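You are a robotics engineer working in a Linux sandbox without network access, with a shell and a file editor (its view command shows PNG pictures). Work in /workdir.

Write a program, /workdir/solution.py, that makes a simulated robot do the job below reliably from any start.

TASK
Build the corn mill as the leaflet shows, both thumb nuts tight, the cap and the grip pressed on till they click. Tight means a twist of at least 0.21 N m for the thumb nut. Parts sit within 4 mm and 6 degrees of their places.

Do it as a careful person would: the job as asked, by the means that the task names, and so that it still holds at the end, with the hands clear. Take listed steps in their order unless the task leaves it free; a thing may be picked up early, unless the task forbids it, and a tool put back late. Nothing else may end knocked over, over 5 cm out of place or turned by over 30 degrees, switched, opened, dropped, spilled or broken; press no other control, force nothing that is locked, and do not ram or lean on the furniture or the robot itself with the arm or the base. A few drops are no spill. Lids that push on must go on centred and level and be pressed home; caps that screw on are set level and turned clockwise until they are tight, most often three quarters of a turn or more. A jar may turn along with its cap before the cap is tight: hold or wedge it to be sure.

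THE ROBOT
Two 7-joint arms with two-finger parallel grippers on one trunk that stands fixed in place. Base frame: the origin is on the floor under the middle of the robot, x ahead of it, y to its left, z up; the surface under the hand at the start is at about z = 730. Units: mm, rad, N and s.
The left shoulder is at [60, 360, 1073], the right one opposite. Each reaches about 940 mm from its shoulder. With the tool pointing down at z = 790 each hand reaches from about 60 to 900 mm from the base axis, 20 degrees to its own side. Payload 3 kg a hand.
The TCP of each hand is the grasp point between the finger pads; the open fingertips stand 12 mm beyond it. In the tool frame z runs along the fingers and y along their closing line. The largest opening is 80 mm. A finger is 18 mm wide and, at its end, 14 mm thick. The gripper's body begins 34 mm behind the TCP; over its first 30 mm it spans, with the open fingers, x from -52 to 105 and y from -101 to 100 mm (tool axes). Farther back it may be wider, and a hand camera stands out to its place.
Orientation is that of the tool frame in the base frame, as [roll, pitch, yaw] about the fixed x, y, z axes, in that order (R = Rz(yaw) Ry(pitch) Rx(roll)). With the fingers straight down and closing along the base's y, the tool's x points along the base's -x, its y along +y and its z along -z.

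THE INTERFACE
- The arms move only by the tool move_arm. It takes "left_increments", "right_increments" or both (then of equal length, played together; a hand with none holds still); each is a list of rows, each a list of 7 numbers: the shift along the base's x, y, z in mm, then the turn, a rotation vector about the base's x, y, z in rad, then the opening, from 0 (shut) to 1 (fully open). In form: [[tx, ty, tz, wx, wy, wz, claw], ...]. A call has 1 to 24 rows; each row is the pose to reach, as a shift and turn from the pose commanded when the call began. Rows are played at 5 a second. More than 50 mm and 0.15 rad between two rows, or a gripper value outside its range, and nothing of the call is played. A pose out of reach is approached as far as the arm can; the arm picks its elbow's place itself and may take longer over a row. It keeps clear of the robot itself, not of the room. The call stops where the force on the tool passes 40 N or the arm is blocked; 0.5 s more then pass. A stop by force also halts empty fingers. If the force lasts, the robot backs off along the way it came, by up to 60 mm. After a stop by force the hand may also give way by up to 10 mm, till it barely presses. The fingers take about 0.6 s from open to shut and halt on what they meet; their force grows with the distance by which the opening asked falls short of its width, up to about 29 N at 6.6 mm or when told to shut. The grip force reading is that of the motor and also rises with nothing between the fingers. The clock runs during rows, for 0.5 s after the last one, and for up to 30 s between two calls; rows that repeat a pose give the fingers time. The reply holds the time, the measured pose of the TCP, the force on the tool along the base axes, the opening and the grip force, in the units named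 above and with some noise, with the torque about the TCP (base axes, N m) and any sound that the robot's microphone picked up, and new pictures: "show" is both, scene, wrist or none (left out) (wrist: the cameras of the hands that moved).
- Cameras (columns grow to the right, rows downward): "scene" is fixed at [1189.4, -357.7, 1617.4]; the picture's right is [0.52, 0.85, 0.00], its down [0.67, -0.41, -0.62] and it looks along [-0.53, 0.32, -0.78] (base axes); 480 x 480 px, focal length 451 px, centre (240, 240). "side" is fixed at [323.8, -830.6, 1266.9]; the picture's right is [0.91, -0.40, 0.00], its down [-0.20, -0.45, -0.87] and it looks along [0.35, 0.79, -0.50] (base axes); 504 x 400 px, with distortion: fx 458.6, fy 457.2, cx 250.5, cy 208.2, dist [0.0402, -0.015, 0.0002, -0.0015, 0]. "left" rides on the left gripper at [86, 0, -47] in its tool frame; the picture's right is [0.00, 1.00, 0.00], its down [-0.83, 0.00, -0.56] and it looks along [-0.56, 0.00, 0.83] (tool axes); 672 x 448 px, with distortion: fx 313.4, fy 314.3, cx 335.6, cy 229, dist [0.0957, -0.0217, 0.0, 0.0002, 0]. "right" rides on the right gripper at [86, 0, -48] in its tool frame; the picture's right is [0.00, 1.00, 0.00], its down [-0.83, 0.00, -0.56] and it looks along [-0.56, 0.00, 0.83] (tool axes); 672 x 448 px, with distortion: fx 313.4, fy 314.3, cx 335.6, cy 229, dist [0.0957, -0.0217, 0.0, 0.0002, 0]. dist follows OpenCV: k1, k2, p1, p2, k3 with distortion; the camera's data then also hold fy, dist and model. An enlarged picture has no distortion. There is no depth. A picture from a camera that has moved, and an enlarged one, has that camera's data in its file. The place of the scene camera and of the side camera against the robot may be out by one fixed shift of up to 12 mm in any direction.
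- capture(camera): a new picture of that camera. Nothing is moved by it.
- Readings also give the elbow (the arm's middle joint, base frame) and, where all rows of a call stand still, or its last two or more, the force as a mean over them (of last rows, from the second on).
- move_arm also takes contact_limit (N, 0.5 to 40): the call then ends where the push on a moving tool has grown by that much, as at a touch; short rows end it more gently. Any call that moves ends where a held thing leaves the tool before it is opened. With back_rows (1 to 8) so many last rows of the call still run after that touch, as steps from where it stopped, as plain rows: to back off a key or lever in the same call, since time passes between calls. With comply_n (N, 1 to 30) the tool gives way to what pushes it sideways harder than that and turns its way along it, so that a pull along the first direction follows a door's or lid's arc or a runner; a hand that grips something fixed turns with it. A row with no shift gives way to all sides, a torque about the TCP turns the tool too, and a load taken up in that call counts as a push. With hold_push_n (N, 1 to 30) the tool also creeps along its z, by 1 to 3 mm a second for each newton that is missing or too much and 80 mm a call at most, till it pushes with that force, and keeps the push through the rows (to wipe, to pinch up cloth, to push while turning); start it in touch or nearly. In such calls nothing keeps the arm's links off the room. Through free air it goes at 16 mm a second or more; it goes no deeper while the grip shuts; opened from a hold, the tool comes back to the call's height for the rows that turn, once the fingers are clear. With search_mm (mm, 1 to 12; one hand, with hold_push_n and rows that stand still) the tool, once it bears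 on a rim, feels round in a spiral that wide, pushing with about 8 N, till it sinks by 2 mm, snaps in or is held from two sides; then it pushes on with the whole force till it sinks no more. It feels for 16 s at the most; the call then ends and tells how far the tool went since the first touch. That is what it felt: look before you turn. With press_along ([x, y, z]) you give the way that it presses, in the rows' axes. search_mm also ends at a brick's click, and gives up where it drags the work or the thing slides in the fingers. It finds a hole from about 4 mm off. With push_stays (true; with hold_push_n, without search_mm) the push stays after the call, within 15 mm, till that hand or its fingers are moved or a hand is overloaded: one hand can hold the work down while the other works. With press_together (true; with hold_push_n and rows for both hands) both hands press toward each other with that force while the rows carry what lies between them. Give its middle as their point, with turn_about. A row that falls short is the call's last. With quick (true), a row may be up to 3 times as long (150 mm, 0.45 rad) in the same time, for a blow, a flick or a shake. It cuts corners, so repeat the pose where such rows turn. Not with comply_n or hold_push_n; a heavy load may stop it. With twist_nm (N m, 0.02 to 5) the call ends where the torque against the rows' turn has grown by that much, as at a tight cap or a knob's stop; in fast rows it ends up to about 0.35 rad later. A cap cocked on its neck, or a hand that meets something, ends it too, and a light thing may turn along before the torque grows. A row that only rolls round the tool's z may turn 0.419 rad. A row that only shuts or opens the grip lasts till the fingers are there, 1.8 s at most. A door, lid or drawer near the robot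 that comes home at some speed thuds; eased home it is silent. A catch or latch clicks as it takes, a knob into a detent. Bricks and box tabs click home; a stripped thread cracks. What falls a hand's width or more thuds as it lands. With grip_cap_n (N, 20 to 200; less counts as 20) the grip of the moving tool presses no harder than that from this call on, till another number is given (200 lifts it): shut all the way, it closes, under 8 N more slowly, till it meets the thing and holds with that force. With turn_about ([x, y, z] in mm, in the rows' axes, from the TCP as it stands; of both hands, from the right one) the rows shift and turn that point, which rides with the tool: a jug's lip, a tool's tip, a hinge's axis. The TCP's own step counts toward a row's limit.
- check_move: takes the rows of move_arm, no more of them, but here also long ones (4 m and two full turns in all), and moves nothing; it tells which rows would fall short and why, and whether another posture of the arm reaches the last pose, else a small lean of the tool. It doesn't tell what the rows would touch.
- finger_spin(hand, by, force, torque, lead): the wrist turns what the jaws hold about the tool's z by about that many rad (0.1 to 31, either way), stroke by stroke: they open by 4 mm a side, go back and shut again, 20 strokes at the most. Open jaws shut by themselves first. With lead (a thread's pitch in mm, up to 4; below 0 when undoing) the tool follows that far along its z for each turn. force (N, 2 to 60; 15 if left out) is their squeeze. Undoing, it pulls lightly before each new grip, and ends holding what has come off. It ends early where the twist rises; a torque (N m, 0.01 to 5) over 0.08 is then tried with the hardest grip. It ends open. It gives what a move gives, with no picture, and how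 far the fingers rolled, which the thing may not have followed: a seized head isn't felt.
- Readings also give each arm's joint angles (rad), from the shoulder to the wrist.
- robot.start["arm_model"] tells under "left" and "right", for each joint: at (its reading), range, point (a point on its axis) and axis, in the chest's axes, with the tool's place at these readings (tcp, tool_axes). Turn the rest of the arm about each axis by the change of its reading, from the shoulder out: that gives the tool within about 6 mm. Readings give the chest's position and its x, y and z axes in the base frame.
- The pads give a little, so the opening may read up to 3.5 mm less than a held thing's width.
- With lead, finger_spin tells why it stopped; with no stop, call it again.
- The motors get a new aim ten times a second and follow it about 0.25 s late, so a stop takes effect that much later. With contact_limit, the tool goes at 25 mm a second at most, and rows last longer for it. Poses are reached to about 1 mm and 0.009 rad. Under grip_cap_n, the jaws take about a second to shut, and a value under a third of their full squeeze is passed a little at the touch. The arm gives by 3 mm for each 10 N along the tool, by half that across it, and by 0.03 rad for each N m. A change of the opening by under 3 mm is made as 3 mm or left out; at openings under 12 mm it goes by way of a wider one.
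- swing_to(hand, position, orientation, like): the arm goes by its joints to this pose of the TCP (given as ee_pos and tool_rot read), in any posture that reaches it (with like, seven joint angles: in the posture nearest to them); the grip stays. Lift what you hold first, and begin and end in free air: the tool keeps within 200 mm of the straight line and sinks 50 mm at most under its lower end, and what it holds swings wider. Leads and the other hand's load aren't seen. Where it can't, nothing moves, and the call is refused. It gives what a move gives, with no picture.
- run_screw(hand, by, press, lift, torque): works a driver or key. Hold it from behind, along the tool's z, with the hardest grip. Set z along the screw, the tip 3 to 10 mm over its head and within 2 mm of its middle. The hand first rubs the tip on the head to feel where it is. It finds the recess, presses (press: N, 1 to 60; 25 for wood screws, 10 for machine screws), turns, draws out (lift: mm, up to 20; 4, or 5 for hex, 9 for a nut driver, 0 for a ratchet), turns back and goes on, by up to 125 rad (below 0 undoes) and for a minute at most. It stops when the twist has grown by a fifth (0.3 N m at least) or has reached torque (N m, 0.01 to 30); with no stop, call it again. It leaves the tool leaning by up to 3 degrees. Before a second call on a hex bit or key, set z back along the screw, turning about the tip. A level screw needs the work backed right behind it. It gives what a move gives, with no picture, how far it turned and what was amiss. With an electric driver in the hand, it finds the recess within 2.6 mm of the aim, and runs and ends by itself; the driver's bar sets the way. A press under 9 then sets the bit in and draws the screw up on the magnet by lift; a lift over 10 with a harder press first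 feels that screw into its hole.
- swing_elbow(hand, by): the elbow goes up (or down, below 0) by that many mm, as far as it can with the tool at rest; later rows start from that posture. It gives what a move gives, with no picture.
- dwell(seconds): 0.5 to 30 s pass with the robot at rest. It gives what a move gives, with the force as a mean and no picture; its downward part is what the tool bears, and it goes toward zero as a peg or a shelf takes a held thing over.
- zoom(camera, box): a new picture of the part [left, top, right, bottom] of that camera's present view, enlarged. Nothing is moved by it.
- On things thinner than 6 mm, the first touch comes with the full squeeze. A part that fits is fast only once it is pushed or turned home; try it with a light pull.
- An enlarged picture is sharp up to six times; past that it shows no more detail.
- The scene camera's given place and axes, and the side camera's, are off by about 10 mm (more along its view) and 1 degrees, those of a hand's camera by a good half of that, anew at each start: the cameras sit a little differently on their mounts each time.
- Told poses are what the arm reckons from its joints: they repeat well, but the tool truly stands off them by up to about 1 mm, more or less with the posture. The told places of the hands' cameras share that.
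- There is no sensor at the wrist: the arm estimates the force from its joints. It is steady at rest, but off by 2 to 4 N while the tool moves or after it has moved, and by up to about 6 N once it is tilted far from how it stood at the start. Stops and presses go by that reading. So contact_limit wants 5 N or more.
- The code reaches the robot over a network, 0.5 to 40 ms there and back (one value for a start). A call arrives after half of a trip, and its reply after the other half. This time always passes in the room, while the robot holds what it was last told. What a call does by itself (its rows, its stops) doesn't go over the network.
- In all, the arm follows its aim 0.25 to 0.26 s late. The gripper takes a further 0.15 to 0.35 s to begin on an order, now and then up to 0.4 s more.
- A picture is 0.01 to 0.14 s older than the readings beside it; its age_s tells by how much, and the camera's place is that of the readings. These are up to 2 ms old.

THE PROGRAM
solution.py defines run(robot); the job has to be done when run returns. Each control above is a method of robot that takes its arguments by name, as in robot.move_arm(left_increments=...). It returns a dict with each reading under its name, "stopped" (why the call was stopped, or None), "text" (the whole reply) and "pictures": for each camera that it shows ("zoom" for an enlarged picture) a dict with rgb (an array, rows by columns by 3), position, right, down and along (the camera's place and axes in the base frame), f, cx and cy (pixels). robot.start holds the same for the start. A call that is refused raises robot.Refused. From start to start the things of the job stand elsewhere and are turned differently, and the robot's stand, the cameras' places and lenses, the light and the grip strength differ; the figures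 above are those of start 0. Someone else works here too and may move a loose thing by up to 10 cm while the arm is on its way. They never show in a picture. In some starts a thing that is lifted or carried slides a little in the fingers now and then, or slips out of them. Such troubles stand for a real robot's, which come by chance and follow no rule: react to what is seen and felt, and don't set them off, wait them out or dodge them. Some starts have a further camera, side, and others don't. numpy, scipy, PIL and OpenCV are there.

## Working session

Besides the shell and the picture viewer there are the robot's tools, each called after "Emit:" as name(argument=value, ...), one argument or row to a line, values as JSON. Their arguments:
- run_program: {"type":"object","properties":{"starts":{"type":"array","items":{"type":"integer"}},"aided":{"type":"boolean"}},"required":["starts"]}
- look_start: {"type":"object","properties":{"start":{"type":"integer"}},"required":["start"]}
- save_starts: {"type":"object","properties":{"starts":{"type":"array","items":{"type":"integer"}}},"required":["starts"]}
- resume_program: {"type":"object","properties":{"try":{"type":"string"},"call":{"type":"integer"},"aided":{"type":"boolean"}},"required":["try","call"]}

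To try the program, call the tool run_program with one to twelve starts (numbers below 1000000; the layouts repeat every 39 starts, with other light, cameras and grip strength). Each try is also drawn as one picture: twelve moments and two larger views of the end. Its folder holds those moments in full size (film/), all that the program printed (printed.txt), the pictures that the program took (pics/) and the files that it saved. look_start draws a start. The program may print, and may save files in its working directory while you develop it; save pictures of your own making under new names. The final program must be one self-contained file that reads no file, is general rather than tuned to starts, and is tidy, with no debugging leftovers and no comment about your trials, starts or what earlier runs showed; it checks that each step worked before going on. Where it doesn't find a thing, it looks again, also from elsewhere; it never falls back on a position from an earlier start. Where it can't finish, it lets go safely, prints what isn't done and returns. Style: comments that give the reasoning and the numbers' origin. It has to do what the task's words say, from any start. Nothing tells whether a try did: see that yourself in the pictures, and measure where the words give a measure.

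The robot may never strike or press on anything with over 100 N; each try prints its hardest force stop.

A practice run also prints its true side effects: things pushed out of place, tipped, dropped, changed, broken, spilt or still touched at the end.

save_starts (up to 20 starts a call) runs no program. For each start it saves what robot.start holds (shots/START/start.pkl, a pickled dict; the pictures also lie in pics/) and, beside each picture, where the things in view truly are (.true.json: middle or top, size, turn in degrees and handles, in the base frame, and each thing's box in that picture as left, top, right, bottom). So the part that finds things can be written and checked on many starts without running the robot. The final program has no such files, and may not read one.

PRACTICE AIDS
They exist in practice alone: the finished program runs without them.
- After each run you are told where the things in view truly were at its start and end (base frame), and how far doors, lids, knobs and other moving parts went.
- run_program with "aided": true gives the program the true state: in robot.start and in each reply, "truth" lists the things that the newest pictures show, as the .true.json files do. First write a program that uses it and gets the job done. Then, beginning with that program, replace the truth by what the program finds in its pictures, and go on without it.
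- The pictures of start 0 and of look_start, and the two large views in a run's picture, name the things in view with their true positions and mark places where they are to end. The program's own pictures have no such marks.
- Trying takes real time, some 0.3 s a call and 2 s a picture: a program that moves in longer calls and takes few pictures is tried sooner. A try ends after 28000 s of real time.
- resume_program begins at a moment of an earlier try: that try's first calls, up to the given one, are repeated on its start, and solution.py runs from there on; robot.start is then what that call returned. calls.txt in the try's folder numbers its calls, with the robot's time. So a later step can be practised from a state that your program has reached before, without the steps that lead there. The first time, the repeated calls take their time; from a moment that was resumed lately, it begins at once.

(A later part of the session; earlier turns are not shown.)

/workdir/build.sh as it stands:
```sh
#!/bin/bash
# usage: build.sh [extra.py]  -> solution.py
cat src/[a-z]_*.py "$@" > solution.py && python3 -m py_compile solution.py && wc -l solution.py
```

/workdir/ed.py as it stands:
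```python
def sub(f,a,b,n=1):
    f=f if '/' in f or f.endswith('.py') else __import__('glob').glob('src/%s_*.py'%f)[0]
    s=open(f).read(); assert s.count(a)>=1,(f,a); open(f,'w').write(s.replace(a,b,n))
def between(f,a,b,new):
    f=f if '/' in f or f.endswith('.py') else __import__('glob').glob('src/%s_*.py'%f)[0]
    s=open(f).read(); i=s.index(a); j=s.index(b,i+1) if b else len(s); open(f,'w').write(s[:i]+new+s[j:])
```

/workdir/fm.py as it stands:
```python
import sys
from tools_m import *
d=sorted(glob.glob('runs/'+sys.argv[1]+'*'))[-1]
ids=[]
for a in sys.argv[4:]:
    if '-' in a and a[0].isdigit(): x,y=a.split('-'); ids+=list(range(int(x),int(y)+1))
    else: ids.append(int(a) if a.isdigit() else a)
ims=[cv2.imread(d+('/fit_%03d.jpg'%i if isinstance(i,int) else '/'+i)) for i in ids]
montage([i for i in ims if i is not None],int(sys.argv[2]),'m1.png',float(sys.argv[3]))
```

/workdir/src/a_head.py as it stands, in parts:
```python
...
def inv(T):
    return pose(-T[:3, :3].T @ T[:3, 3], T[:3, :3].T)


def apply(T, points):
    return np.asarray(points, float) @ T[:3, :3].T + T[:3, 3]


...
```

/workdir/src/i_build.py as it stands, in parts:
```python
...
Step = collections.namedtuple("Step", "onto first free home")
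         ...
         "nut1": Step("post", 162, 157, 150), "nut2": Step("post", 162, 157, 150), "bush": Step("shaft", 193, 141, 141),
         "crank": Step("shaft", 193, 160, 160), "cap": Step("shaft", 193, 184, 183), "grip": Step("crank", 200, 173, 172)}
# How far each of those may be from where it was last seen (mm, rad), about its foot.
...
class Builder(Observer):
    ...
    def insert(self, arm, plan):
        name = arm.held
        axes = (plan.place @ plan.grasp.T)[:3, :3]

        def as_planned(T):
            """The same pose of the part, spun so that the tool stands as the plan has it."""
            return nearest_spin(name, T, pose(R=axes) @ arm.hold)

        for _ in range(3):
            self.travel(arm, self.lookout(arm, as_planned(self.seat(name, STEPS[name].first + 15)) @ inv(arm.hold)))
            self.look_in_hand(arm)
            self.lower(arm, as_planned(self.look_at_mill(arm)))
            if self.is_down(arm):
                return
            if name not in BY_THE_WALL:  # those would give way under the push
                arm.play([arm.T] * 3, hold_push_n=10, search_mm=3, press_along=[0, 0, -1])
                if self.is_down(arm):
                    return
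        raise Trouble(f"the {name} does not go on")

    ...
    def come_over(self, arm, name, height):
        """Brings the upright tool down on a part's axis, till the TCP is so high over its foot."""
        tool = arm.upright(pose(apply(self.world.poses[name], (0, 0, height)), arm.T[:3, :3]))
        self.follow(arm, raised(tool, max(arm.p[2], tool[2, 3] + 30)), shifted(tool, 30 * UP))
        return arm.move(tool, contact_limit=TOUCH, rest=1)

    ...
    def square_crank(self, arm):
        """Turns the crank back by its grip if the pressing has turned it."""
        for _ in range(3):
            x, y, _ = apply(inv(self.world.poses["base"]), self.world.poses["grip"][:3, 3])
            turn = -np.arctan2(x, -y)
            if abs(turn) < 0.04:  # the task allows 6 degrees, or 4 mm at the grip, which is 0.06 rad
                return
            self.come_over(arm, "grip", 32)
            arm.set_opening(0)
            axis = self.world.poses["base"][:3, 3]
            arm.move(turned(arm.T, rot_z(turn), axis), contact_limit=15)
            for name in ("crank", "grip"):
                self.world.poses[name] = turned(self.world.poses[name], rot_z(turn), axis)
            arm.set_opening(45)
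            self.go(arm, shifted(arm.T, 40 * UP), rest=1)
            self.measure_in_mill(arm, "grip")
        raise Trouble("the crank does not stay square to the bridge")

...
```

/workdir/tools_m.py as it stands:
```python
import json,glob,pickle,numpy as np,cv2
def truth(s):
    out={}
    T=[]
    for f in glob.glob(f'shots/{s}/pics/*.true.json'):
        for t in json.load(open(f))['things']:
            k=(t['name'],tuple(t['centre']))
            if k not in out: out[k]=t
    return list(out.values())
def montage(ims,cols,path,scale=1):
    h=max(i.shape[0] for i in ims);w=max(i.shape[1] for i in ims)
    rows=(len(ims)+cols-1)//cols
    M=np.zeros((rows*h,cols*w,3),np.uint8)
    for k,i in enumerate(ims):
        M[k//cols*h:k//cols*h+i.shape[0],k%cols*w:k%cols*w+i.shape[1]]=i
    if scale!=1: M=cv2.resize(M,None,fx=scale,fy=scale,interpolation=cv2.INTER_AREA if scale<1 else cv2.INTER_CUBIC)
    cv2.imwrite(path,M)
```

```bash
cd /workdir && cut -c1-220 runs/024_start0/printed.txt | head -60; python3 fm.py 024_start0 3 0.7 19 21 22 23 17 16 2>&1 | tail -1
```

```text
[211   1s]     dwell r {'seconds': 0.5} p [ 450.2 -360.  1082.9] F [-1.8, -0.9, 0.5] M [-0.18, -0.28, 0.09] gap 53.7 
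[211   2s] plan bush bush left cost 1.24 pick [526. 384. 764.] yaw -0 lean 0 place [646. -33. 904.] yaw -87 lean 0 0.8s
[211   2s] ==== pick bush left cost 1.24 pick [526. 384. 764.] yaw -0 lean 0 place [646. -33. 904.] yaw -87 lean 0
[213   6s]     swing_elbow l {'hand': 'left', 'by': 150} p [626.7  29.1 966.5] F [0.6, 0.0, 0.0] M [-0.18, 0.22, -0.05] gap 53.9 left hand out of reach, approached as far as the arm can: row 1
[215  10s]   fit 1 look_at_loose bush at [526.4 383.8 742. ] tilt 0.1 d=[0.1  0.17 0.02] r=[-0.1  0.  -0. ] q 0.99 
[216  13s]     move_arm l {'contact_limit': 10} p [526.7 383.5 763.3] F [2.2, 0.3, 0.3] M [0.01, 0.33, -0.1] gap 53.9 
[218  18s]     move_arm l {'contact_limit': 25} p [526.3 383.4 798.2] F [-0.3, 1.6, 1.9] M [-0.02, 0.23, -0.41] gap 29.6 
[220  25s]   fit 2 look_in_hand bush at [646.2 -32.2 962.5] tilt 0.7 d=[0.57 0.63 0.6 ] r=[-0.1  0.1 -0. ] q 0.97 
[220  25s] look_in_hand hold [ 0.58  0.61 20.89] [ 0.  0. -1.] 1.8s
[221  26s]   fit 3 look_at_mill base at [646.  -32.7 741.9] tilt 0.0 d=[ 0.39 -0.01 -0.12] r=[-0.  -0.   0.1] q 0.00 
[222  28s]   fit 4 look_at_mill shaft at [645.3 -32.6 794. ] tilt 0.1 d=[-0.23  0.07  0.01] r=[-0.  -0.1 -0. ] q 0.98 
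[225  39s]     move_arm l {'contact_limit': 7.0} p [644.5 -33.2 906.6] F [-0.3, -0.3, -0.3] M [0.03, 0.01, -0.17] gap 29.4 stopped in row 3 (left hand): TOUCH
[225  39s] lower foot h 143.7 off [-0.02  0.1 ] 11.8s
[226  41s]   fit 5 look_in_hand bush at [645.1 -32.5 883.2] tilt 0.1 d=[-0.07 -0.07 -2.55] r=[-0.1  0.1 -0. ] q 0.64 
[226  41s] look_in_hand hold [ 0.5   0.52 23.44] [ 0.  0. -1.] 1.6s
[229  48s]   fit 6 measure_in_mill bush at [645.3 -32.6 883. ] tilt 0.2 d=[ 0.15 -0.1  -0.04] r=[-0.1 -0.2  0. ] q 0.96 
[229  48s] measure_in_mill bush h 141.0 (home 141) 1.3s
[229  48s] plan crank crank right cost 1.40 pick [ 605. -477.  757.] yaw 22 lean 0 place [646. -33. 917.] yaw 179 lean 0 0.1s
[229  48s] ==== pick crank right cost 1.40 pick [ 605. -477.  757.] yaw 22 lean 0 place [646. -33. 917.] yaw 179 lean 0
[232  56s]   fit 7 look_at_loose crank at [ 605.8 -475.9  742. ] tilt 0.1 d=[ 1.01  1.3  -0.05] r=[-0.  -0.1  0.6] q 0.95 
[233  59s]     move_arm r {'contact_limit': 10} p [ 605.8 -475.5  756.5] F [-1.9, -2.6, 1.9] M [0.16, -0.26, -0.02] gap 50.7 
[235  68s]     move_arm r {'contact_limit': 25} p [ 605.8 -476.1  791.4] F [-0.5, -2.2, -2.0] M [0.14, -0.12, 0.03] gap 28.7 
[238  80s]   fit 8 look_in_hand crank at [622.  -31.7 963.1] tilt 0.6 d=[1.86 0.59 0.72] r=[-0.5 -0.1 -0.1] q 0.94 
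[238  80s] look_in_hand hold [ 1.85 -0.61 14.29] [-0.   -0.01 -1.  ] 1.2s
[239  81s]   fit 9 look_at_mill base at [645.9 -32.8 741.7] tilt 0.0 d=[ 0.36 -0.12 -0.26] r=[-0.   0.   0.1] q 0.82 
[240  83s]   fit 10 look_at_mill shaft at [645.6 -32.9 793.6] tilt 0.3 d=[-0.09 -0.2  -0.12] r=[-0.2 -0.2 -0. ] q 0.82 
[243  93s]     move_arm r {'contact_limit': 7.0} p [643.2 -32.2 916.7] F [-0.4, -0.8, 2.0] M [-0.09, -0.1, 0.1] gap 28.7 stopped in row 1 (right hand): TOUCH
[243  93s] lower foot h 160.7 off [-0.02  0.84] 10.2s
[246  99s]   fit 11 measure_in_mill crank at [644.8 -32.4 901.7] tilt 2.2 d=[-0.22 -0.85 -0.07] r=[-0.1 -2.2 -0.6] q 0.90 
[246  99s] measure_in_mill crank h 159.9 (home 160) 1.5s
[246  99s] plan cap cap right cost 0.91 pick [ 798. -205.  758.] yaw 0 lean 0 place [646. -33. 942.] yaw 15 lean 0 0.2s
[246  99s] ==== pick cap right cost 0.91 pick [ 798. -205.  758.] yaw 0 lean 0 place [646. -33. 942.] yaw 15 lean 0
[249 108s]   fit 12 look_at_loose cap at [ 798.  -204.2  741.6] tilt 0.1 d=[ 0.17  1.14 -0.45] r=[-0.1  0.1  0. ] q 0.90 
[250 110s]     move_arm r {'contact_limit': 10} p [ 797.6 -203.8  758.1] F [-1.4, -1.0, 1.1] M [0.07, -0.2, -0.08] gap 45.7 
[252 115s]     move_arm r {'contact_limit': 25} p [ 797.5 -203.8  792.6] F [-1.6, -1.4, -2.1] M [0.06, -0.21, -0.06] gap 23.0 
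[254 121s]   fit 13 look_in_hand cap at [657.4 -75.7 950.1] tilt 1.0 d=[ 0.09  0.52 -0.34] r=[0.8 0.3 0. ] q 0.87 
[254 121s] look_in_hand hold [-0.22  0.48 16.34] [-0.   -0.02 -1.  ] 1.2s
[255 122s]   fit 14 look_at_mill base at [646.1 -32.7 741.6] tilt 0.0 d=[ 0.23  0.08 -0.16] r=[ 0.  -0.   0.1] q 0.81 
[256 123s]   fit 15 look_at_mill shaft at [645.6 -32.7 793.5] tilt 0.5 d=[-0.18  0.13 -0.02] r=[-0.1 -0.2  0. ] q 0.80 
[259 133s]     move_arm r {'contact_limit': 7.0} p [645.4 -31.5 941.5] F [-0.6, -2.0, 5.6] M [0.01, -0.01, 0.03] gap 23.0 
[259 133s] lower foot h 183.6 off [0.9  0.69] 10.1s
[262 140s]   fit 16 measure_in_mill cap at [645.7 -31.6 925.4] tilt 0.6 d=[ 0.18 -0.44  0.84] r=[-0.6  0.2 -0. ] q 0.91 
[262 140s] measure_in_mill cap h 183.8 (home 183) 1.3s
[265 147s]     move_arm r {'contact_limit': 7.0} p [646.  -31.1 955. ] F [-1.6, -0.6, 3.1] M [-0.08, -0.14, 0.03] gap 0.0 stopped in row 2 (right hand): TOUCH
[266 157s]     move_arm r {'hold_push_n': 26} p [647.6 -30.5 953.9] F [-2.6, -2.5, 26.3] M [-0.12, 0.11, 0.07] gap 0.0 heard: snap
[269 163s]   fit 17 measure_in_mill cap at [645.7 -31.5 924.5] tilt 0.7 d=[ 0.03  0.11 -0.12] r=[-0.6  0.3 -0. ] q 0.91 
[269 163s] measure_in_mill cap h 182.9 (home 183) 1.3s
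[269 163s] plan grip grip right cost 0.25 pick [ 660. -264.  774.] yaw 60 lean 0 place [582. -32. 947.] yaw 33 lean 0 0.4s
[269 163s] ==== pick grip right cost 0.25 pick [ 660. -264.  774.] yaw 60 lean 0 place [582. -32. 947.] yaw 33 lean 0
[271 170s]   fit 18 look_at_loose grip at [ 659.9 -263.7  741.6] tilt 0.2 d=[-0.14  0.66 -0.36] r=[-0.2  0.  -0. ] q 0.88 
[272 172s]     move_arm r {'contact_limit': 10} p [ 659.5 -263.4  773.1] F [0.0, 0.3, 2.0] M [-0.17, -0.01, 0.16] gap 45.4 
[274 177s]     move_arm r {'contact_limit': 25} p [ 659.8 -263.5  808.3] F [-1.5, -2.2, -1.0] M [0.14, -0.17, 0.02] gap 23.3 
[276 183s]   fit 19 look_in_hand grip at [582.1 -31.8 970. ] tilt 0.1 d=[-0.05 -0.44  0.97] r=[-0.1  0.  -0. ] q 0.97 
[276 183s] look_in_hand hold [ 0.29 -0.34 31.03] [-0.  0. -1.] 1.5s
[277 184s]   fit 20 look_at_mill base at [646.2 -33.2 741.8] tilt 0.0 d=[ 0.05 -0.47  0.25] r=[-0.  0.  0.] q 0.73 
[278 185s]   fit 21 look_at_mill crank at [646.2 -32.1 902.1] tilt 2.3 d=[1.04 0.66 0.35] r=[-0.6  0.   2.6] q 0.80 
[283 198s]     move_arm r {'contact_limit': 7.0} p [581.1 -32.3 944.1] F [-1.1, -0.8, 3.2] M [-0.07, 0.04, 0.0] gap 23.3 
[283 198s] lower foot h 171.2 off [0.41 0.48] 12.8s
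[286 205s]   fit 22 measure_in_mill grip at [581.3 -32.9 914.1] tilt 2.6 d=[ 0.17 -0.13  0.25] r=[ 0.1 -2.6 -0. ] q 0.85 
[286 205s] measure_in_mill grip h 172.2 (home 172) 1.7s
```

View /workdir/m1.png

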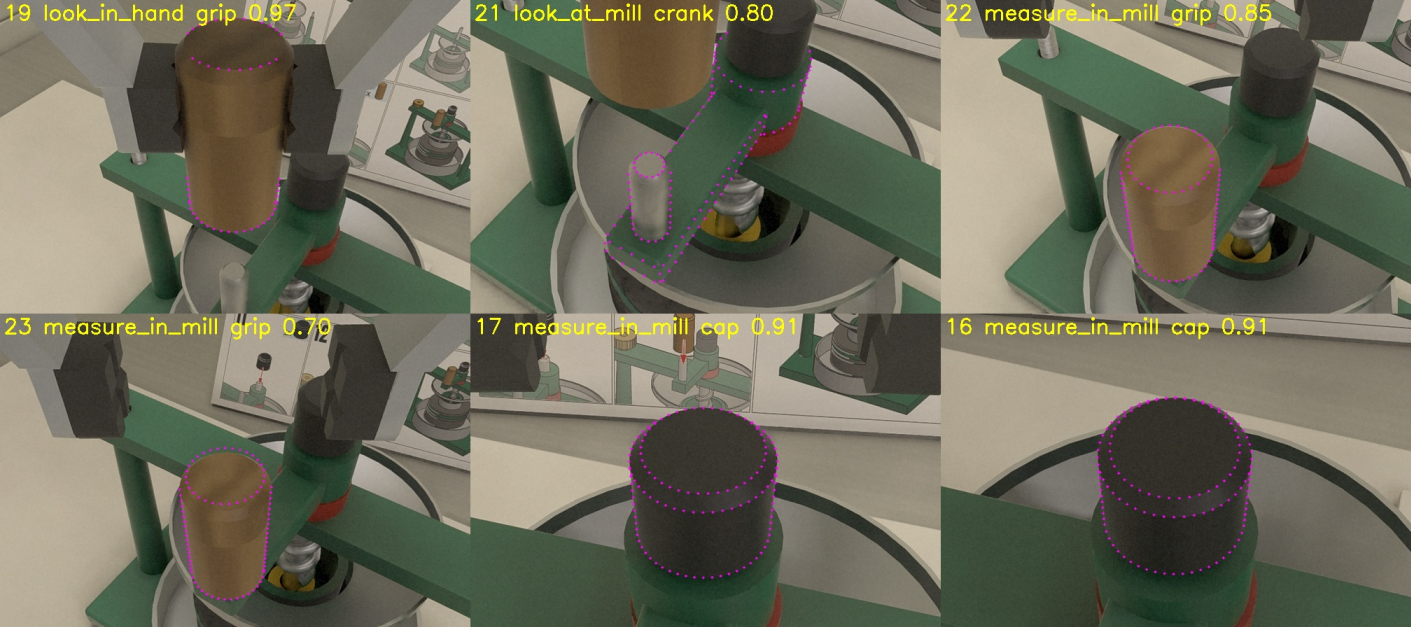

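View /workdir/runs/024_start0/film.png

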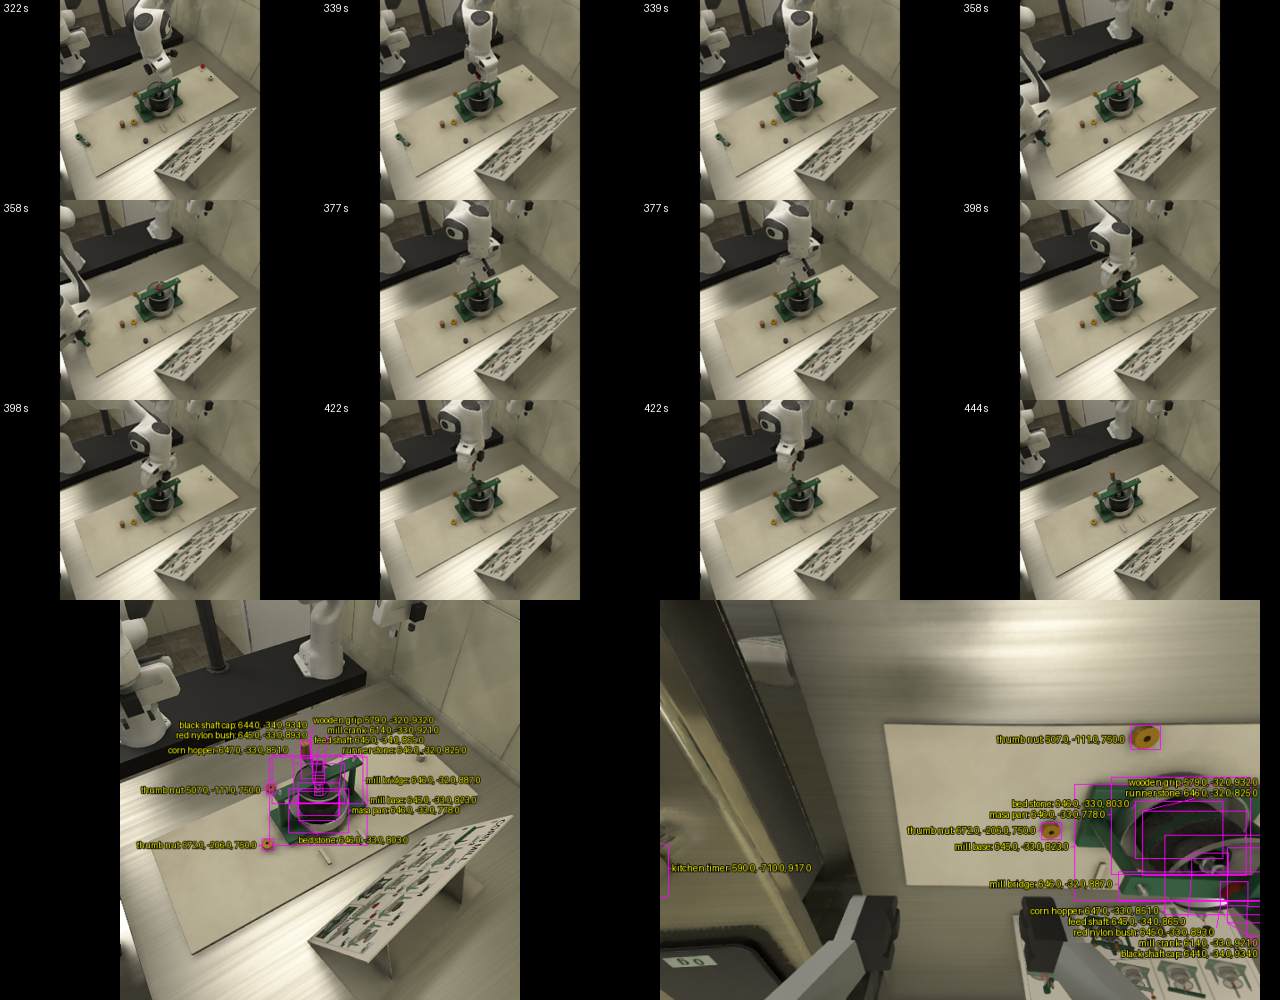

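```bash
cd /workdir && python3 - <<'E'
from ed import *
between('i',"        for _ in range(3):\n            x, y, _ = apply(inv(self.world","            self.come_over(arm, \"grip\", 32)","""        # The crank droops by its play, which moves the grip by 3 of the 4 mm allowed; 0.035 rad is the rest.
        for allowed in (0.02, 0.025, 0.035, 0.035):
            x, y, _ = apply(inv(self.world.poses["base"]), self.world.poses["grip"][:3, 3])
            turn = -np.arctan2(x, -y)
            if abs(turn) < allowed:
                return
""")
sub('i','"crank": Step("shaft", 193, 160, 160), "cap": Step("shaft", 193, 184, 183), "grip": Step("crank", 200, 173, 172)}','"crank": Step("shaft", 193, 160, 160), "cap": Step("shaft", 193, 184, 183), "grip": Step("crank", 200, 172, 170)}')
E
./build.sh z_debug.py
```

```text
2013 solution.py
```

Emit:
run_program(
  starts=[0,1],
)

```text
start 0: the program ran to its end; ended at 461 s after 267 calls; force stops 0; side effects: none; picture: runs/025_start0/film.png
truly, at the start (base frame, mm): mill base middle [645.0, -33.0, 823.0], turned -91.0 degrees; masa pan middle [567.0, 204.0, 759.0], turned -102.0 degrees; bed stone middle [768.0, 186.0, 763.0], turned -91.0 degrees; runner stone middle [791.0, 342.0, 763.0], turned -35.0 degrees; corn hopper middle [534.0, -269.0, 767.0], turned 23.0 degrees; feed shaft middle [639.0, 352.0, 812.0], turned -91.0 degrees; mill bridge middle [780.0, -34.0, 755.0], turned -91.0 degrees; red nylon bush middle [526.0, 384.0, 751.0], turned -42.0 degrees; mill crank middle [633.0, -465.0, 762.0], turned 112.0 degrees; thumb nut middle [672.0, -206.0, 750.0], turned -45.0 degrees; thumb nut middle [507.0, -111.0, 750.0], turned -36.0 degrees; black shaft cap middle [797.0, -204.0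, 751.0], turned -105.0 degrees; wooden grip middle [660.0, -264.0, 763.0], turned -100.0 degrees; cream prep board middle [665.0, -33.0, 749.0], turned -91.0 degrees
truly, at the end (base frame, mm): mill base middle [645.0, -33.0, 823.0], turned -91.0 degrees; masa pan middle [646.0, -33.0, 778.0], turned -142.0 degrees; bed stone middle [645.0, -32.0, 803.0], turned -137.0 degrees; runner stone middle [645.0, -32.0, 825.0], turned -91.0 degrees; corn hopper middle [535.0, -148.0, 767.0], turned 24.0 degrees; feed shaft middle [639.0, 352.0, 812.0], turned -91.0 degrees; mill bridge middle [396.0, -28.0, 735.0], turned -81.0 degrees; red nylon bush middle [526.0, 384.0, 751.0], turned -42.0 degrees; mill crank middle [633.0, -465.0, 762.0], turned 112.0 degrees; thumb nut middle [377.0, -329.0, 738.0], turned -69.0 degrees; thumb nut middle [529.0, -56.0, 750.0], turned -38.0 degrees; black shaft cap middle [378.0, -233.0, 739.0], turned -19.0 degrees; wooden grip middle [660.0, -264.0, 763.0], turned -100.0 degrees; dial middle [590.0, -710.0, 948.0], turned to 0.0 degrees (shut 0.0, open 355.0); kitchen timer middle [590.0, -710.0, 917.0], turned -100.0 degrees
truly, parts that move: dial turns from 0 (shut) to 355 (open) degrees: 0 at the start, 0 to 0 on the way, 0 at the end
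3], T[:3, :3].T)
solution.py:63: RuntimeWarning: invalid value encountered in matmul
  return np.asarray(points, float) @ T[:3, :3].T + T[:3, 3]
solution.py:387: RuntimeWarning: invalid value encountered in matmul
  v = (points - self.eye) @ self.T[:3, :3]
solution.py:409: RuntimeWarning: invalid value encountered in cast
  column, row = np.moveaxis(within.astype(int), -1, 0)
Not done: hopper, shaft, bridge, nut1, nut2, bush, crank, cap, grip
Traceback (most recent call last):
  File "solution.py", line 2009, in run
    try: main(robot)
         ~~~~^^^^^^^
  File "solution.py", line 2013, in main
    def main(robot): _run(robot)
                     ~~~~^^^^^^^
  File "solution.py", line 1908, in run
    builder.build()
    ~~~~~~~~~~~~~^^
  File "solution.py", line 1892, in build
    self.attempt(step, name)
    ~~~~~~~~~~~~^^^^^^^^^^^^
  File "solution.py", line 1882, in attempt
    self.take_stock(part)
    ~~~~~~~~~~~~~~~^^^^^^
  File "solution.py", line 1995, in take_stock
    return _stock(s, name)
  File "solution.py", line 1872, in take_stock
    self.survey([name], [self.seat(name, height) for height in np.arange(step.home, step.first + 8, 8.0)])
    ~~~~~~~~~~~^^^^^^^^^^^^^^^^^^^^^^^^^^^^^^^^^^^^^^^^^^^^^^^^^^^^^^^^^^^^^^^^^^^^^^^^^^^^^^^^^^^^^^^^^^^
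  File "solution.py", line 1383, in survey
    world.follow_mill(views)
    ~~~~~~~~~~~~~~~~~^^^^^^^
  File "solution.py", line 1958, in g
    try: r = f(s, *a, **k)
             ~^^^^^^^^^^^^
  File "solution.py", line 1044, in follow_mill
    found.append(slide(shape, self.poses["base"], views, self.things("base"), square(111, 3.0)))
                 ~~~~~^^^^^^^^^^^^^^^^^^^^^^^^^^^^^^^^^^^^^^^^^^^^^^^^^^^^^^^^^^^^^^^^^^^^^^^^^
  File "solution.py", line 595, in slide
    local, _, normals = model_edges(view, shape, T, others)
                        ~~~~~~~~~~~^^^^^^^^^^^^^^^^^^^^^^^^
  File "solution.py", line 484, in model_edges
    keep = visible(view, apply(T, local), [(shape, T), *others])
  File "solution.py", line 476, in visible
    keep = view.shows(view.project(points)) & ((points - view.eye) @ view.T[:3, 2] > 20)
           ~~~~~~~~~~^^^^^^^^^^^^^^^^^^^^^^
  File "solution.py", line 410, in shows
    return (within == pixels).all(-1) & ((self.free if mask is None else mask)[row, column] > 0)
                                         ~~~~~~~~~~~~~~~~~~~~~~~~~~~~~~~~~~~~~^^^^^^^^^^^^^
IndexError: index -9223372036854775808 is out of bounds for axis 0 with size 448
[267 690s] end 04:06:20

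start 1: the program ran to its end; ended at 485 s after 293 calls; force stops 0; side effects: none; picture: runs/025_start1/film.png
truly, at the start (base frame, mm): mill base middle [623.0, -34.0, 823.0], turned 107.0 degrees; masa pan middle [600.0, 220.0, 759.0], turned -90.0 degrees; bed stone middle [770.0, 195.0, 763.0], turned -90.0 degrees; runner stone middle [782.0, 423.0, 762.0], turned 7.0 degrees; corn hopper middle [541.0, -462.0, 767.0], turned 157.0 degrees; feed shaft middle [640.0, 360.0, 812.0], turned -90.0 degrees; mill bridge middle [785.0, -25.0, 755.0], turned -90.0 degrees; red nylon bush middle [455.0, 256.0, 739.0], turned 42.0 degrees; mill crank middle [699.0, -419.0, 762.0], turned 105.0 degrees; thumb nut middle [716.0, -225.0, 750.0], turned -47.0 degrees; thumb nut middle [701.0, -349.0, 750.0], turned 126.0 degrees; black shaft cap middle [777.0, -203.0, 751.0], turned 76.0 degrees; wooden grip middle [542.0, -222.0, 763.0], turned -96.0 degrees; cream prep board middle [670.0, -25.0, 749.0], turned -90.0 degrees
truly, at the end (base frame, mm): mill base middle [623.0, -34.0, 823.0], turned 107.0 degrees; masa pan middle [623.0, -34.0, 778.0], turned -98.0 degrees; bed stone middle [623.0, -34.0, 803.0], turned -109.0 degrees; runner stone middle [623.0, -34.0, 825.0], turned -111.0 degrees; corn hopper middle [624.0, -34.0, 851.0], turned -131.0 degrees; feed shaft middle [623.0, -34.0, 864.0], turned -128.0 degrees; mill bridge middle [624.0, -33.0, 887.0], turned -73.0 degrees; red nylon bush middle [455.0, 256.0, 739.0], turned 42.0 degrees; mill crank middle [699.0, -419.0, 762.0], turned 105.0 degrees; thumb nut middle [716.0, -225.0, 750.0], turned -47.0 degrees; thumb nut middle [701.0, -349.0, 750.0], turned 125.0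 degrees; black shaft cap middle [777.0, -203.0, 751.0], turned 76.0 degrees; wooden grip middle [542.0, -222.0, 763.0], turned -96.0 degrees; dial middle [590.0, -710.0, 948.0], turned to 0.0 degrees (shut 0.0, open 355.0); kitchen timer middle [590.0, -710.0, 917.0], turned -100.0 degrees
truly, parts that move: dial turns from 0 (shut) to 355 (open) degrees: 0 at the start, 0 to 0 on the way, 0 at the end
[-0.49 -0.85 15.63] [-0.01  0.   -1.  ] 1.2s
[290 843s]     move_arm r {'contact_limit': 7.0} p [ 700.9 -348.7  757.7] F [-2.1, -0.6, 1.7] M [0.02, -0.37, 0.09] gap 28.5 stopped in row 1 (right hand): TOUCH
Not done: nut1, nut2, bush, crank, cap, grip
Traceback (most recent call last):
  File "solution.py", line 2009, in run
    try: main(robot)
         ~~~~^^^^^^^
  File "solution.py", line 2013, in main
    def main(robot): _run(robot)
                     ~~~~^^^^^^^
  File "solution.py", line 1908, in run
    builder.build()
    ~~~~~~~~~~~~~^^
  File "solution.py", line 1892, in build
    self.attempt(step, name)
    ~~~~~~~~~~~~^^^^^^^^^^^^
  File "solution.py", line 1882, in attempt
    self.take_stock(part)
    ~~~~~~~~~~~~~~~^^^^^^
  File "solution.py", line 1995, in take_stock
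    return _stock(s, name)
  File "solution.py", line 1872, in take_stock
    self.survey([name], [self.seat(name, height) for height in np.arange(step.home, step.first + 8, 8.0)])
    ~~~~~~~~~~~^^^^^^^^^^^^^^^^^^^^^^^^^^^^^^^^^^^^^^^^^^^^^^^^^^^^^^^^^^^^^^^^^^^^^^^^^^^^^^^^^^^^^^^^^^^
  File "solution.py", line 1383, in survey
    world.follow_mill(views)
    ~~~~~~~~~~~~~~~~~^^^^^^^
  File "solution.py", line 1958, in g
    try: r = f(s, *a, **k)
             ~^^^^^^^^^^^^
  File "solution.py", line 1046, in follow_mill
    T, seen = best_fit(shape, [self.poses["base"]], views, self.things("base"), reach=4.0, spread=(5, 5, 0.3, 1e-4, 1e-4, 0.1))
              ~~~~~~~~^^^^^^^^^^^^^^^^^^^^^^^^^^^^^^^^^^^^^^^^^^^^^^^^^^^^^^^^^^^^^^^^^^^^^^^^^^^^^^^^^^^^^^^^^^^^^^^^^^^^^^^^^
  File "solution.py", line 1942, in best_fit
    t = time.time(); R, q = _best(shape, starts, views, others, *a, **k)
                            ~~~~~^^^^^^^^^^^^^^^^^^^^^^^^^^^^^^^^^^^^^^^
  File "solution.py", line 578, in best_fit
    T = fit(shape, T, views, others, **options)
  File "solution.py", line 530, in fit
    g = stiffness @ np.r_[apply(prior, pivot) - middle, rotvec(prior[:3, :3] @ T[:3, :3].T),
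                                                        ~~~~~~^^^^^^^^^^^^^^^^^^^^^^^^^^^^^
  File "solution.py", line 32, in rotvec
    return Rotation.from_matrix(R).as_rotvec()
           ~~~~~~~~~~~~~~~~~~~~^^^
  File "scipy/spatial/transform/_rotation.pyx", line 1143, in scipy.spatial.transform._rotation.Rotation.from_matrix
ValueError: Non-positive determinant (left-handed or null coordinate frame) in rotation matrix 0: [[ 0. -0. -0.]
 [-0.  0.  0.]
 [-0.  0.  0.]].
[293 849s] end 04:09:01
```

```bash
cd /workdir; cat > lg.sh <<'E'
#!/bin/bash
# lg.sh RUN [from] [to] : condensed log
grep -v -E "^\[.*\]     (move_arm . \{'contact_limit': (10|25)\} p .* gap [0-9.]+ $|dwell)" runs/$1/printed.txt | grep -v -E "^\[.*\] (look_in_hand hold|measure_in_mill)" | sed -E 's/ +/ /g; s/\[ /[/g; s/ M \[[^]]*\]//; s/ [0-9.]+s$//' | cut -c1-${W:-190} | sed -n "${2:-1},${3:-400}p"
E
chmod +x lg.sh; ./lg.sh 025_start0 1 135
```

```text
[29 53s] find base q0.66 [646. -33. 822.] t0
[29 56s] first_look [-3.36 0.78 9.36] [0.22 0.14 0.11] [0.88 0.24 -6.05] [0.39 -0.34 -0.3 ]
[29 59s] find bridge q0.60 [782. -34. 750.] t0
[29 61s] find bed q0.71 [769. 186. 763.] t0
[29 63s] find runner q0.73 [793. 342. 764.] t0
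[29 65s] find crank q0.56 [631. -463. 761.] t0
[29 66s] find bush q0.81 [526. 383. 753.] t0
[29 68s] find nut1 q0.75 [673. -206. 747.] t0
[29 69s] find nut2 q0.79 [508. -112. 748.] t0
[29 70s] find grip q0.71 [660. -264. 761.] t0
[29 72s] find cap q0.64 [798. -205. 748.] t0
[29 78s] find pan q0.66 [568. 204. 758.] t0
[29 90s] find hopper q0.70 [534. -270. 765.] t0
[29 93s] find shaft q0.71 [641. 352. 814.] t0
[38 128s] swing_elbow l {'hand': 'left', 'by': 150} p [646.2 -33.6 953.6] F [0.9, -0.6, 1.1] gap 80.1 left hand out of reach, approached as far as the arm can: row 1
[40 132s] fit 1 calibrate_on_base base at [646. -32.7 742. ] tilt 0.0 d=[-0.34 0.37 0. ] r=[-0. -0. 0.] q 0.88 
[40 132s] calibrate_on_base [-2.41 -0.19 10.6 ] [0.25 0.06 0.03]
[50 154s] swing_elbow r {'hand': 'right', 'by': 150} p [646.1 -32.5 954.6] F [-0.8, -0.7, -1.4] gap 80.1 right hand out of reach, approached as far as the arm can: row 1
[52 158s] fit 2 calibrate_on_base base at [645.9 -32.9 742. ] tilt 0.0 d=[-0.09 -0.2 -0. ] r=[-0. -0. -0.2] q 0.87 
[52 158s] calibrate_on_base [0.65 1.72 -8.1 ] [0.36 -0.35 -0.31]
[55 166s] find_front heading -90.8
[55 166s] plan pan pan left cost 0.38 pick [535. 131. 763.] yaw -25 lean 0 place [582. -80. 782.] yaw -54 lean 0
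[55 166s] plan bed bed left cost 0.28 pick [769. 186. 778.] yaw -3 lean 0 place [646. -33. 818.] yaw -54 lean 0
[55 166s] plan hopper hopper right cost 0.14 pick [518. -210. 796.] yaw 14 lean 0 place [589. -8. 882.] yaw 66 lean 0
[55 166s] plan bridge NONE
[55 168s] plan bridge bridge left cost 1.48 pick [381. -30. 745.] yaw -90 lean 0 place [646. -33. 904.] yaw -91 lean 0
[55 168s] plan_room bridge bridge right cost 1.94 pick [782. -34. 760.] yaw 89 lean 0 place [381. -30. 745.] yaw 90 lean 0
[55 168s] ==== pick bridge right cost 1.94 pick [782. -34. 760.] yaw 89 lean 0 place [381. -30. 745.] yaw 90 lean 0
[57 174s] fit 3 look_at_loose bridge at [780.9 -34.2 749.4] tilt 0.4 d=[-1.39 -0.13 4.37] r=[-0.2 -0.4 -0.1] q 0.96 
[61 192s] move_arm r {} p [380.6 -29.5 824.1] F [-1.0, -1.1, -0.3] gap 0.0 heard: thud | stopped in row 16 (right hand): the held thing left the tool; the commanded pose is now the measured 
Trouble: the bridge slipped out of the fingers
[63 196s] ==== take_stock bridge
[90 247s] fit 4 follow_mill base at [646.4 -32.7 741.9] tilt 0.0 d=[0.44 0.14 -0.13] r=[-0. -0. 0.1] q 0.76 
[90 247s] follow_mill q 0.76 [646.37 -32.72 741.87]
[90 251s] find bridge q0.86 [397. -28. 735.] t0
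[90 251s] plan bridge bridge left cost 1.50 pick [397. -28. 745.] yaw -81 lean 0 place [646. -33. 904.] yaw -91 lean 0
[90 252s] plan nut1 NONE
[90 254s] plan nut1 nut1 right cost 1.08 pick [378. -330. 748.] yaw -0 lean 12 place [648. 76. 916.] yaw 85 lean 12
[90 254s] plan_room nut1 nut1 right cost 3.75 pick [672. -207. 756.] yaw 70 lean 12 place [377. -330. 748.] yaw 45 lean 12
[90 254s] ==== pick nut1 right cost 3.75 pick [672. -207. 756.] yaw 70 lean 12 place [377. -330. 748.] yaw 45 lean 12
[92 265s] fit 5 look_at_loose nut at [672.1 -206.7 742.4] tilt 0.7 d=[-0.64 -0.21 3.74] r=[-0.6 0.2 0. ] q 0.91 
[97 277s] fit 6 look_in_hand nut at [378.3 -329.5 754. ] tilt 0.5 d=[0.36 0.16 -0.06] r=[-0.3 -0.3 0.2] q 0.98 
[99 280s] move_arm r {'contact_limit': 7.0} p [376. -330.3 747.8] F [0.7, -1.9, 0.4] gap 28.2 stopped in row 1 (right hand): TOUCH
[101 284s] plan nut2 NONE
[101 286s] plan nut2 nut2 left cost 1.00 pick [379. -230. 746.] yaw -60 lean 0 place [645. -141. 915.] yaw -50 lean 0
[101 286s] plan_room nut2 nut2 left cost 1.04 pick [508. -112. 756.] yaw -43 lean 0 place [379. -230. 746.] yaw -45 lean 0
[101 286s] ==== pick nut2 left cost 1.04 pick [508. -112. 756.] yaw -43 lean 0 place [379. -230. 746.] yaw -45 lean 0
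[103 290s] swing_elbow r {'hand': 'right', 'by': 150} p [439.1 -356.1 1042.2] F [-1.4, -1.1, 0.2] gap 50.2 right hand out of reach, approached as far as the arm can: row 1
[105 293s] swing_to r {'hand': 'right'} p [450.3 -360. 1080.5] F [-1.0, 0.4, 0.5] gap 50.2 
[107 298s] fit 7 look_at_loose nut at [510.3 -111.9 740.5] tilt 22.2 d=[2.43 0.05 0.44] r=[-0.8 -22.1 0. ] q 0.03 
[107 298s] fit 8 lie nut at [501.7 -113.7 741.9] tilt 0.0 d=[-0.22 -0.23 -0.14] r=[-0. 0. -0.] q 0.03 
[107 298s] fit 9 lie nut at [508.7 -120.3 744.7] tilt 23.6 d=[1.97 -0.44 0.51] r=[-5.9 -9.8 -2.9] q 0.03 
[107 299s] fit 10 lie nut at [504.4 -114.4 758.6] tilt 113.3 d=[-0.91 9.76 7.76] r=[16.6 -82.2 53.1] q 0.11 
[107 299s] fit 11 lie nut at [504. -121.4 757.7] tilt 180.0 d=[-0.95 -0.37 -0.27] r=[-0. -0. -0.] q 0.02 
Trouble: the nut2 is not where it was
[108 302s] ==== take_stock nut2
[123 325s] swing_to l {'hand': 'left'} p [449.4 360.5 1079.7] F [1.4, 0.7, -0.1] gap 51.0 
[136 356s] fit 12 follow_mill base at [646.9 -32.8 741.4] tilt 0.1 d=[0.5 -0.11 -0.42] r=[-0. -0. 0.] q 0.73 
[136 356s] follow_mill q 0.73 [646.87 -32.82 741.45]
[136 361s] find crank q0.81 [633. -466. 762.] t0
[136 361s] find nut2 q0.79 [530. -56. 749.] t0
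[136 362s] plan nut2 nut2 left cost 1.60 pick [529. -56. 759.] yaw 12 lean 12 place [645. -140. 916.] yaw -49 lean 12
[136 363s] plan cap NONE
[136 366s] plan cap cap right cost 1.05 pick [379. -229. 748.] yaw 15 lean 12 place [648. -32. 943.] yaw 26 lean 12
[136 366s] plan_room cap cap right cost 2.17 pick [799. -206. 756.] yaw -71 lean 12 place [379. -229. 748.] yaw 15 lean 12
[136 366s] ==== pick cap right cost 2.17 pick [799. -206. 756.] yaw -71 lean 12 place [379. -229. 748.] yaw 15 lean 12
[138 382s] fit 13 look_at_loose cap at [798.2 -205.1 741.4] tilt 0.1 d=[-0.09 0.18 2.9 ] r=[-0. 0.1 -0. ] q 0.89 
[144 400s] fit 14 look_in_hand cap at [379. -229.6 755.9] tilt 0.6 d=[0.61 0.63 1. ] r=[0.4 0.3 0.3] q 0.93 
[146 403s] move_arm r {'contact_limit': 7.0} p [378.8 -230.2 746.6] F [-1.3, -0.4, 2.5] gap 23.1 stopped in row 1 (right hand): TOUCH
[148 407s] plan grip grip right cost 0.28 pick [660. -264. 772.] yaw 58 lean 0 place [583. -32. 945.] yaw 26 lean 0
[148 408s] plan pan pan left cost 0.40 pick [535. 131. 763.] yaw -25 lean 0 place [576. -68. 781.] yaw -64 lean 0
[148 408s] ==== pick pan left cost 0.40 pick [535. 131. 763.] yaw -25 lean 0 place [576. -68. 781.] yaw -64 lean 0
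[151 414s] fit 15 look_at_loose pan at [567.5 204.5 741.8] tilt 0.1 d=[-0.36 0.76 0.45] r=[-0.1 -0. -0. ] q 0.84 
[151 414s] fit 16 lie pan at [567.5 204.5 741.8] tilt 0.0 d=[1.13 -0.73 -0.15] r=[-0. -0. -0.2] q 0.84 
[151 414s] fit 17 lie pan at [560.8 206. 755.8] tilt 11.1 d=[0.82 -3.85 -8.81] r=[-8.5 6.6 1. ] q 0.36 
[156 431s] fit 18 look_in_hand pan at [710.5 -59.7 904. ] tilt 0.3 d=[1.04 -1.68 -0.1 ] r=[-0.1 0.2 -1.3] q 0.84
[157 436s] fit 19 look_at_mill base at [645.8 -32.9 741.6] tilt 0.1 d=[-1.02 -0.12 0.11] r=[-0. -0. 0.1] q 0.92 
[158 437s] fit 20 look_at_mill peg at [645.9 -32.8 741.6] tilt 0.2 d=[0.06 0.1 0. ] r=[-0. -0. 0.] q 0.86 
[161 446s] move_arm l {'contact_limit': 7.0} p [573.3 -67.1 783.1] F [0.7, 1.3, -1.9] gap 2.7 stopped in row 1 (left hand): TOUCH
[161 446s] lower foot h 19.7 off [-0.17 -0.76]
[164 451s] fit 21 measure_in_mill pan at [646.7 -33. 760.8] tilt 0.1 d=[0.93 0.64 1.2 ] r=[-0. 0.1 0. ] q 0.86 
[164 451s] plan bed bed left cost 0.29 pick [769. 186. 778.] yaw -3 lean 0 place [646. -33. 818.] yaw -50 lean 0
[164 451s] ==== pick bed left cost 0.29 pick [769. 186. 778.] yaw -3 lean 0 place [646. -33. 818.] yaw -50 lean 0
[166 456s] fit 22 look_at_loose bed at [768.2 185.8 742. ] tilt 0.1 d=[-1.21 -0.02 -0.12] r=[-0.1 0.1 0. ] q 0.97 
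[172 471s] fit 23 look_in_hand bed at [713.7 -42.3 857.4] tilt 0.3 d=[0.68 0.04 0.59] r=[0.1 0. -0.1] q 0.95 
[173 472s] fit 24 look_at_mill base at [646. -33. 742.1] tilt 0.2 d=[0.14 -0.03 0.59] r=[-0. 0. 0.] q 0.86 
[174 473s] fit 25 look_at_mill peg at [645.9 -32.7 742. ] tilt 0.3 d=[-0.03 0.22 -0.16] r=[-0. 0. -0.] q 0.78 
[178 485s] move_arm l {'contact_limit': 7.0} p [645.2 -32.6 817.5] F [1.1, 1.2, -3.3] gap 25.8 stopped in row 1 (left hand): TOUCH
[178 485s] lower foot h 39.9 off [-0.09 0.18]
[181 489s] fit 26 measure_in_mill bed at [645.6 -32.5 781.8] tilt 0.0 d=[-0.25 0.05 -0.37] r=[-0. 0. -0.] q 0.93 
[181 489s] plan runner runner left cost 0.26 pick [793. 342. 779.] yaw 2 lean 0 place [646. -33. 840.] yaw -53 lean 0
[181 489s] ==== pick runner left cost 0.26 pick [793. 342. 779.] yaw 2 lean 0 place [646. -33. 840.] yaw -53 lean 0
[183 493s] fit 27 look_at_loose runner at [792.1 342. 742. ] tilt 0.2 d=[-0.38 0.01 -1.14] r=[-0.1 0.1 -0. ] q 0.95 
[188 506s] fit 28 look_in_hand runner at [624.7 -79.6 923. ] tilt 0.3 d=[0.18 0.81 -0.27] r=[-0. 0. -0.] q 0.91 
[189 507s] fit 29 look_at_mill base at [646.1 -33. 742.1] tilt 0.3 d=[0.11 -0. -0.01] r=[0. -0. 0.1] q 0.91 
[190 508s] fit 30 look_at_mill bed at [645.4 -32.1 781.9] tilt 0.4 d=[-0.29 0.42 0.1 ] r=[-0. -0. 0.] q 0.78 
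[193 516s] move_arm l {'contact_limit': 7.0} p [645.9 -32.8 840.3] F [-0.5, -2.5, 0.4] gap 53.4 
[193 516s] lower foot h 61.9 off [0.67 -0.08]
[196 524s] fit 31 measure_in_mill runner at [646.1 -32.3 803.8] tilt 0.0 d=[-0.02 -0.15 -0.37] r=[-0. 0. 0.] q 0.89 
[196 525s] plan hopper hopper right cost 0.16 pick [518. -210. 796.] yaw 14 lean 0 place [589. -9. 882.] yaw 68 lean 0
[196 525s] ==== pick hopper right cost 0.16 pick [518. -210. 796.] yaw 14 lean 0 place [589. -9. 882.] yaw 68 lean 0
[199 530s] fit 32 look_at_loose hopper at [533.7 -269.6 742.4] tilt 0.1 d=[0.01 0.11 2.12] r=[-0.1 -0. 0. ] q 0.90 
[203 542s] move_arm r {} p [521.7 -73.9 937.5] F [-2.2, -1.0, -0.3] gap 0.0 heard: thud | stopped in row 8 (right hand): the held thing left the tool; the commanded pose is now the measured 
Trouble: the hopper slipped out of the fingers
[205 546s] ==== take_stock hopper
[232 598s] fit 33 follow_mill base at [646.3 -32.7 742.3] tilt 76.5 d=[0.17 0.23 0.14] r=[0. -0. 0.1] q 0.06 
[232 598s] follow_mill q 0.06 [646.09 -32.97 742.14]
[232 613s] find hopper q0.73 [540. -153. 766.] t0
[232 613s] plan hopper NONE
[232 613s] plan hopper NONE
[232 613s] plan hopper NONE
[232 613s] plan hopper NONE
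[232 613s] plan hopper NONE
[232 614s] plan hopper NONE
[232 614s] plan hopper NONE
[232 614s] plan hopper NONE
[232 614s] plan hopper NONE
[232 614s] plan_room hopper hopper right cost 0.20 pick [508. -100. 798.] yaw 31 lean 0 place [411. 175. 786.] yaw 135 lean 0
[232 614s] ==== pick hopper right cost 0.20 pick [508. -100. 798.] yaw 31 lean 0 place [411. 175. 786.] yaw 135 lean 0
[234 632s] fit 34 look_at_loose hopper at [539.6 -153.3 742.3] tilt 0.1 d=[-0.58 0.02 0.89] r=[-0.1 0. 0. ] q 0.93 
[237 641s] move_arm r {'contact_limit': 25} p [507.1 -100.1 827.5] F [-1.6, 0.4, 0.5] gap 0.0 stopped in row 1 (right hand): the held thing left the tool; the commanded pose is now the measu
Trouble: the hopper slipped out of the fingers
[239 644s] ==== take_stock hopper
numpy/linalg/_linalg.py:2792: RuntimeWarning: overflow encountered in dot
 sqnorm = x.dot(x)
solution.py:389: RuntimeWarning: overflow encountered in multiply
 r2 = np.minimum((u * u).sum(-1, keepdims=True), 2.0)
solution.py:250: RuntimeWarning: overflow encountered in matmul
 near = ~mask & (to_middle @ to_middle - (sight @ to_middle) ** 2 < shape.radius ** 2)
solution.py:892: RuntimeWarning: overflow encountered in matmul
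 self.poses[name] = change @ self.poses[name]
solution.py:59: RuntimeWarning: invalid value encountered in matmul
 return pose(-T[:3, :3].T @ T[:3, 3], T[:3, :3].T)
solution.py:63: RuntimeWarning: invalid value encountered in matmul
 return np.asarray(points, float) @ T[:3, :3].T + T[:3, 3]
```

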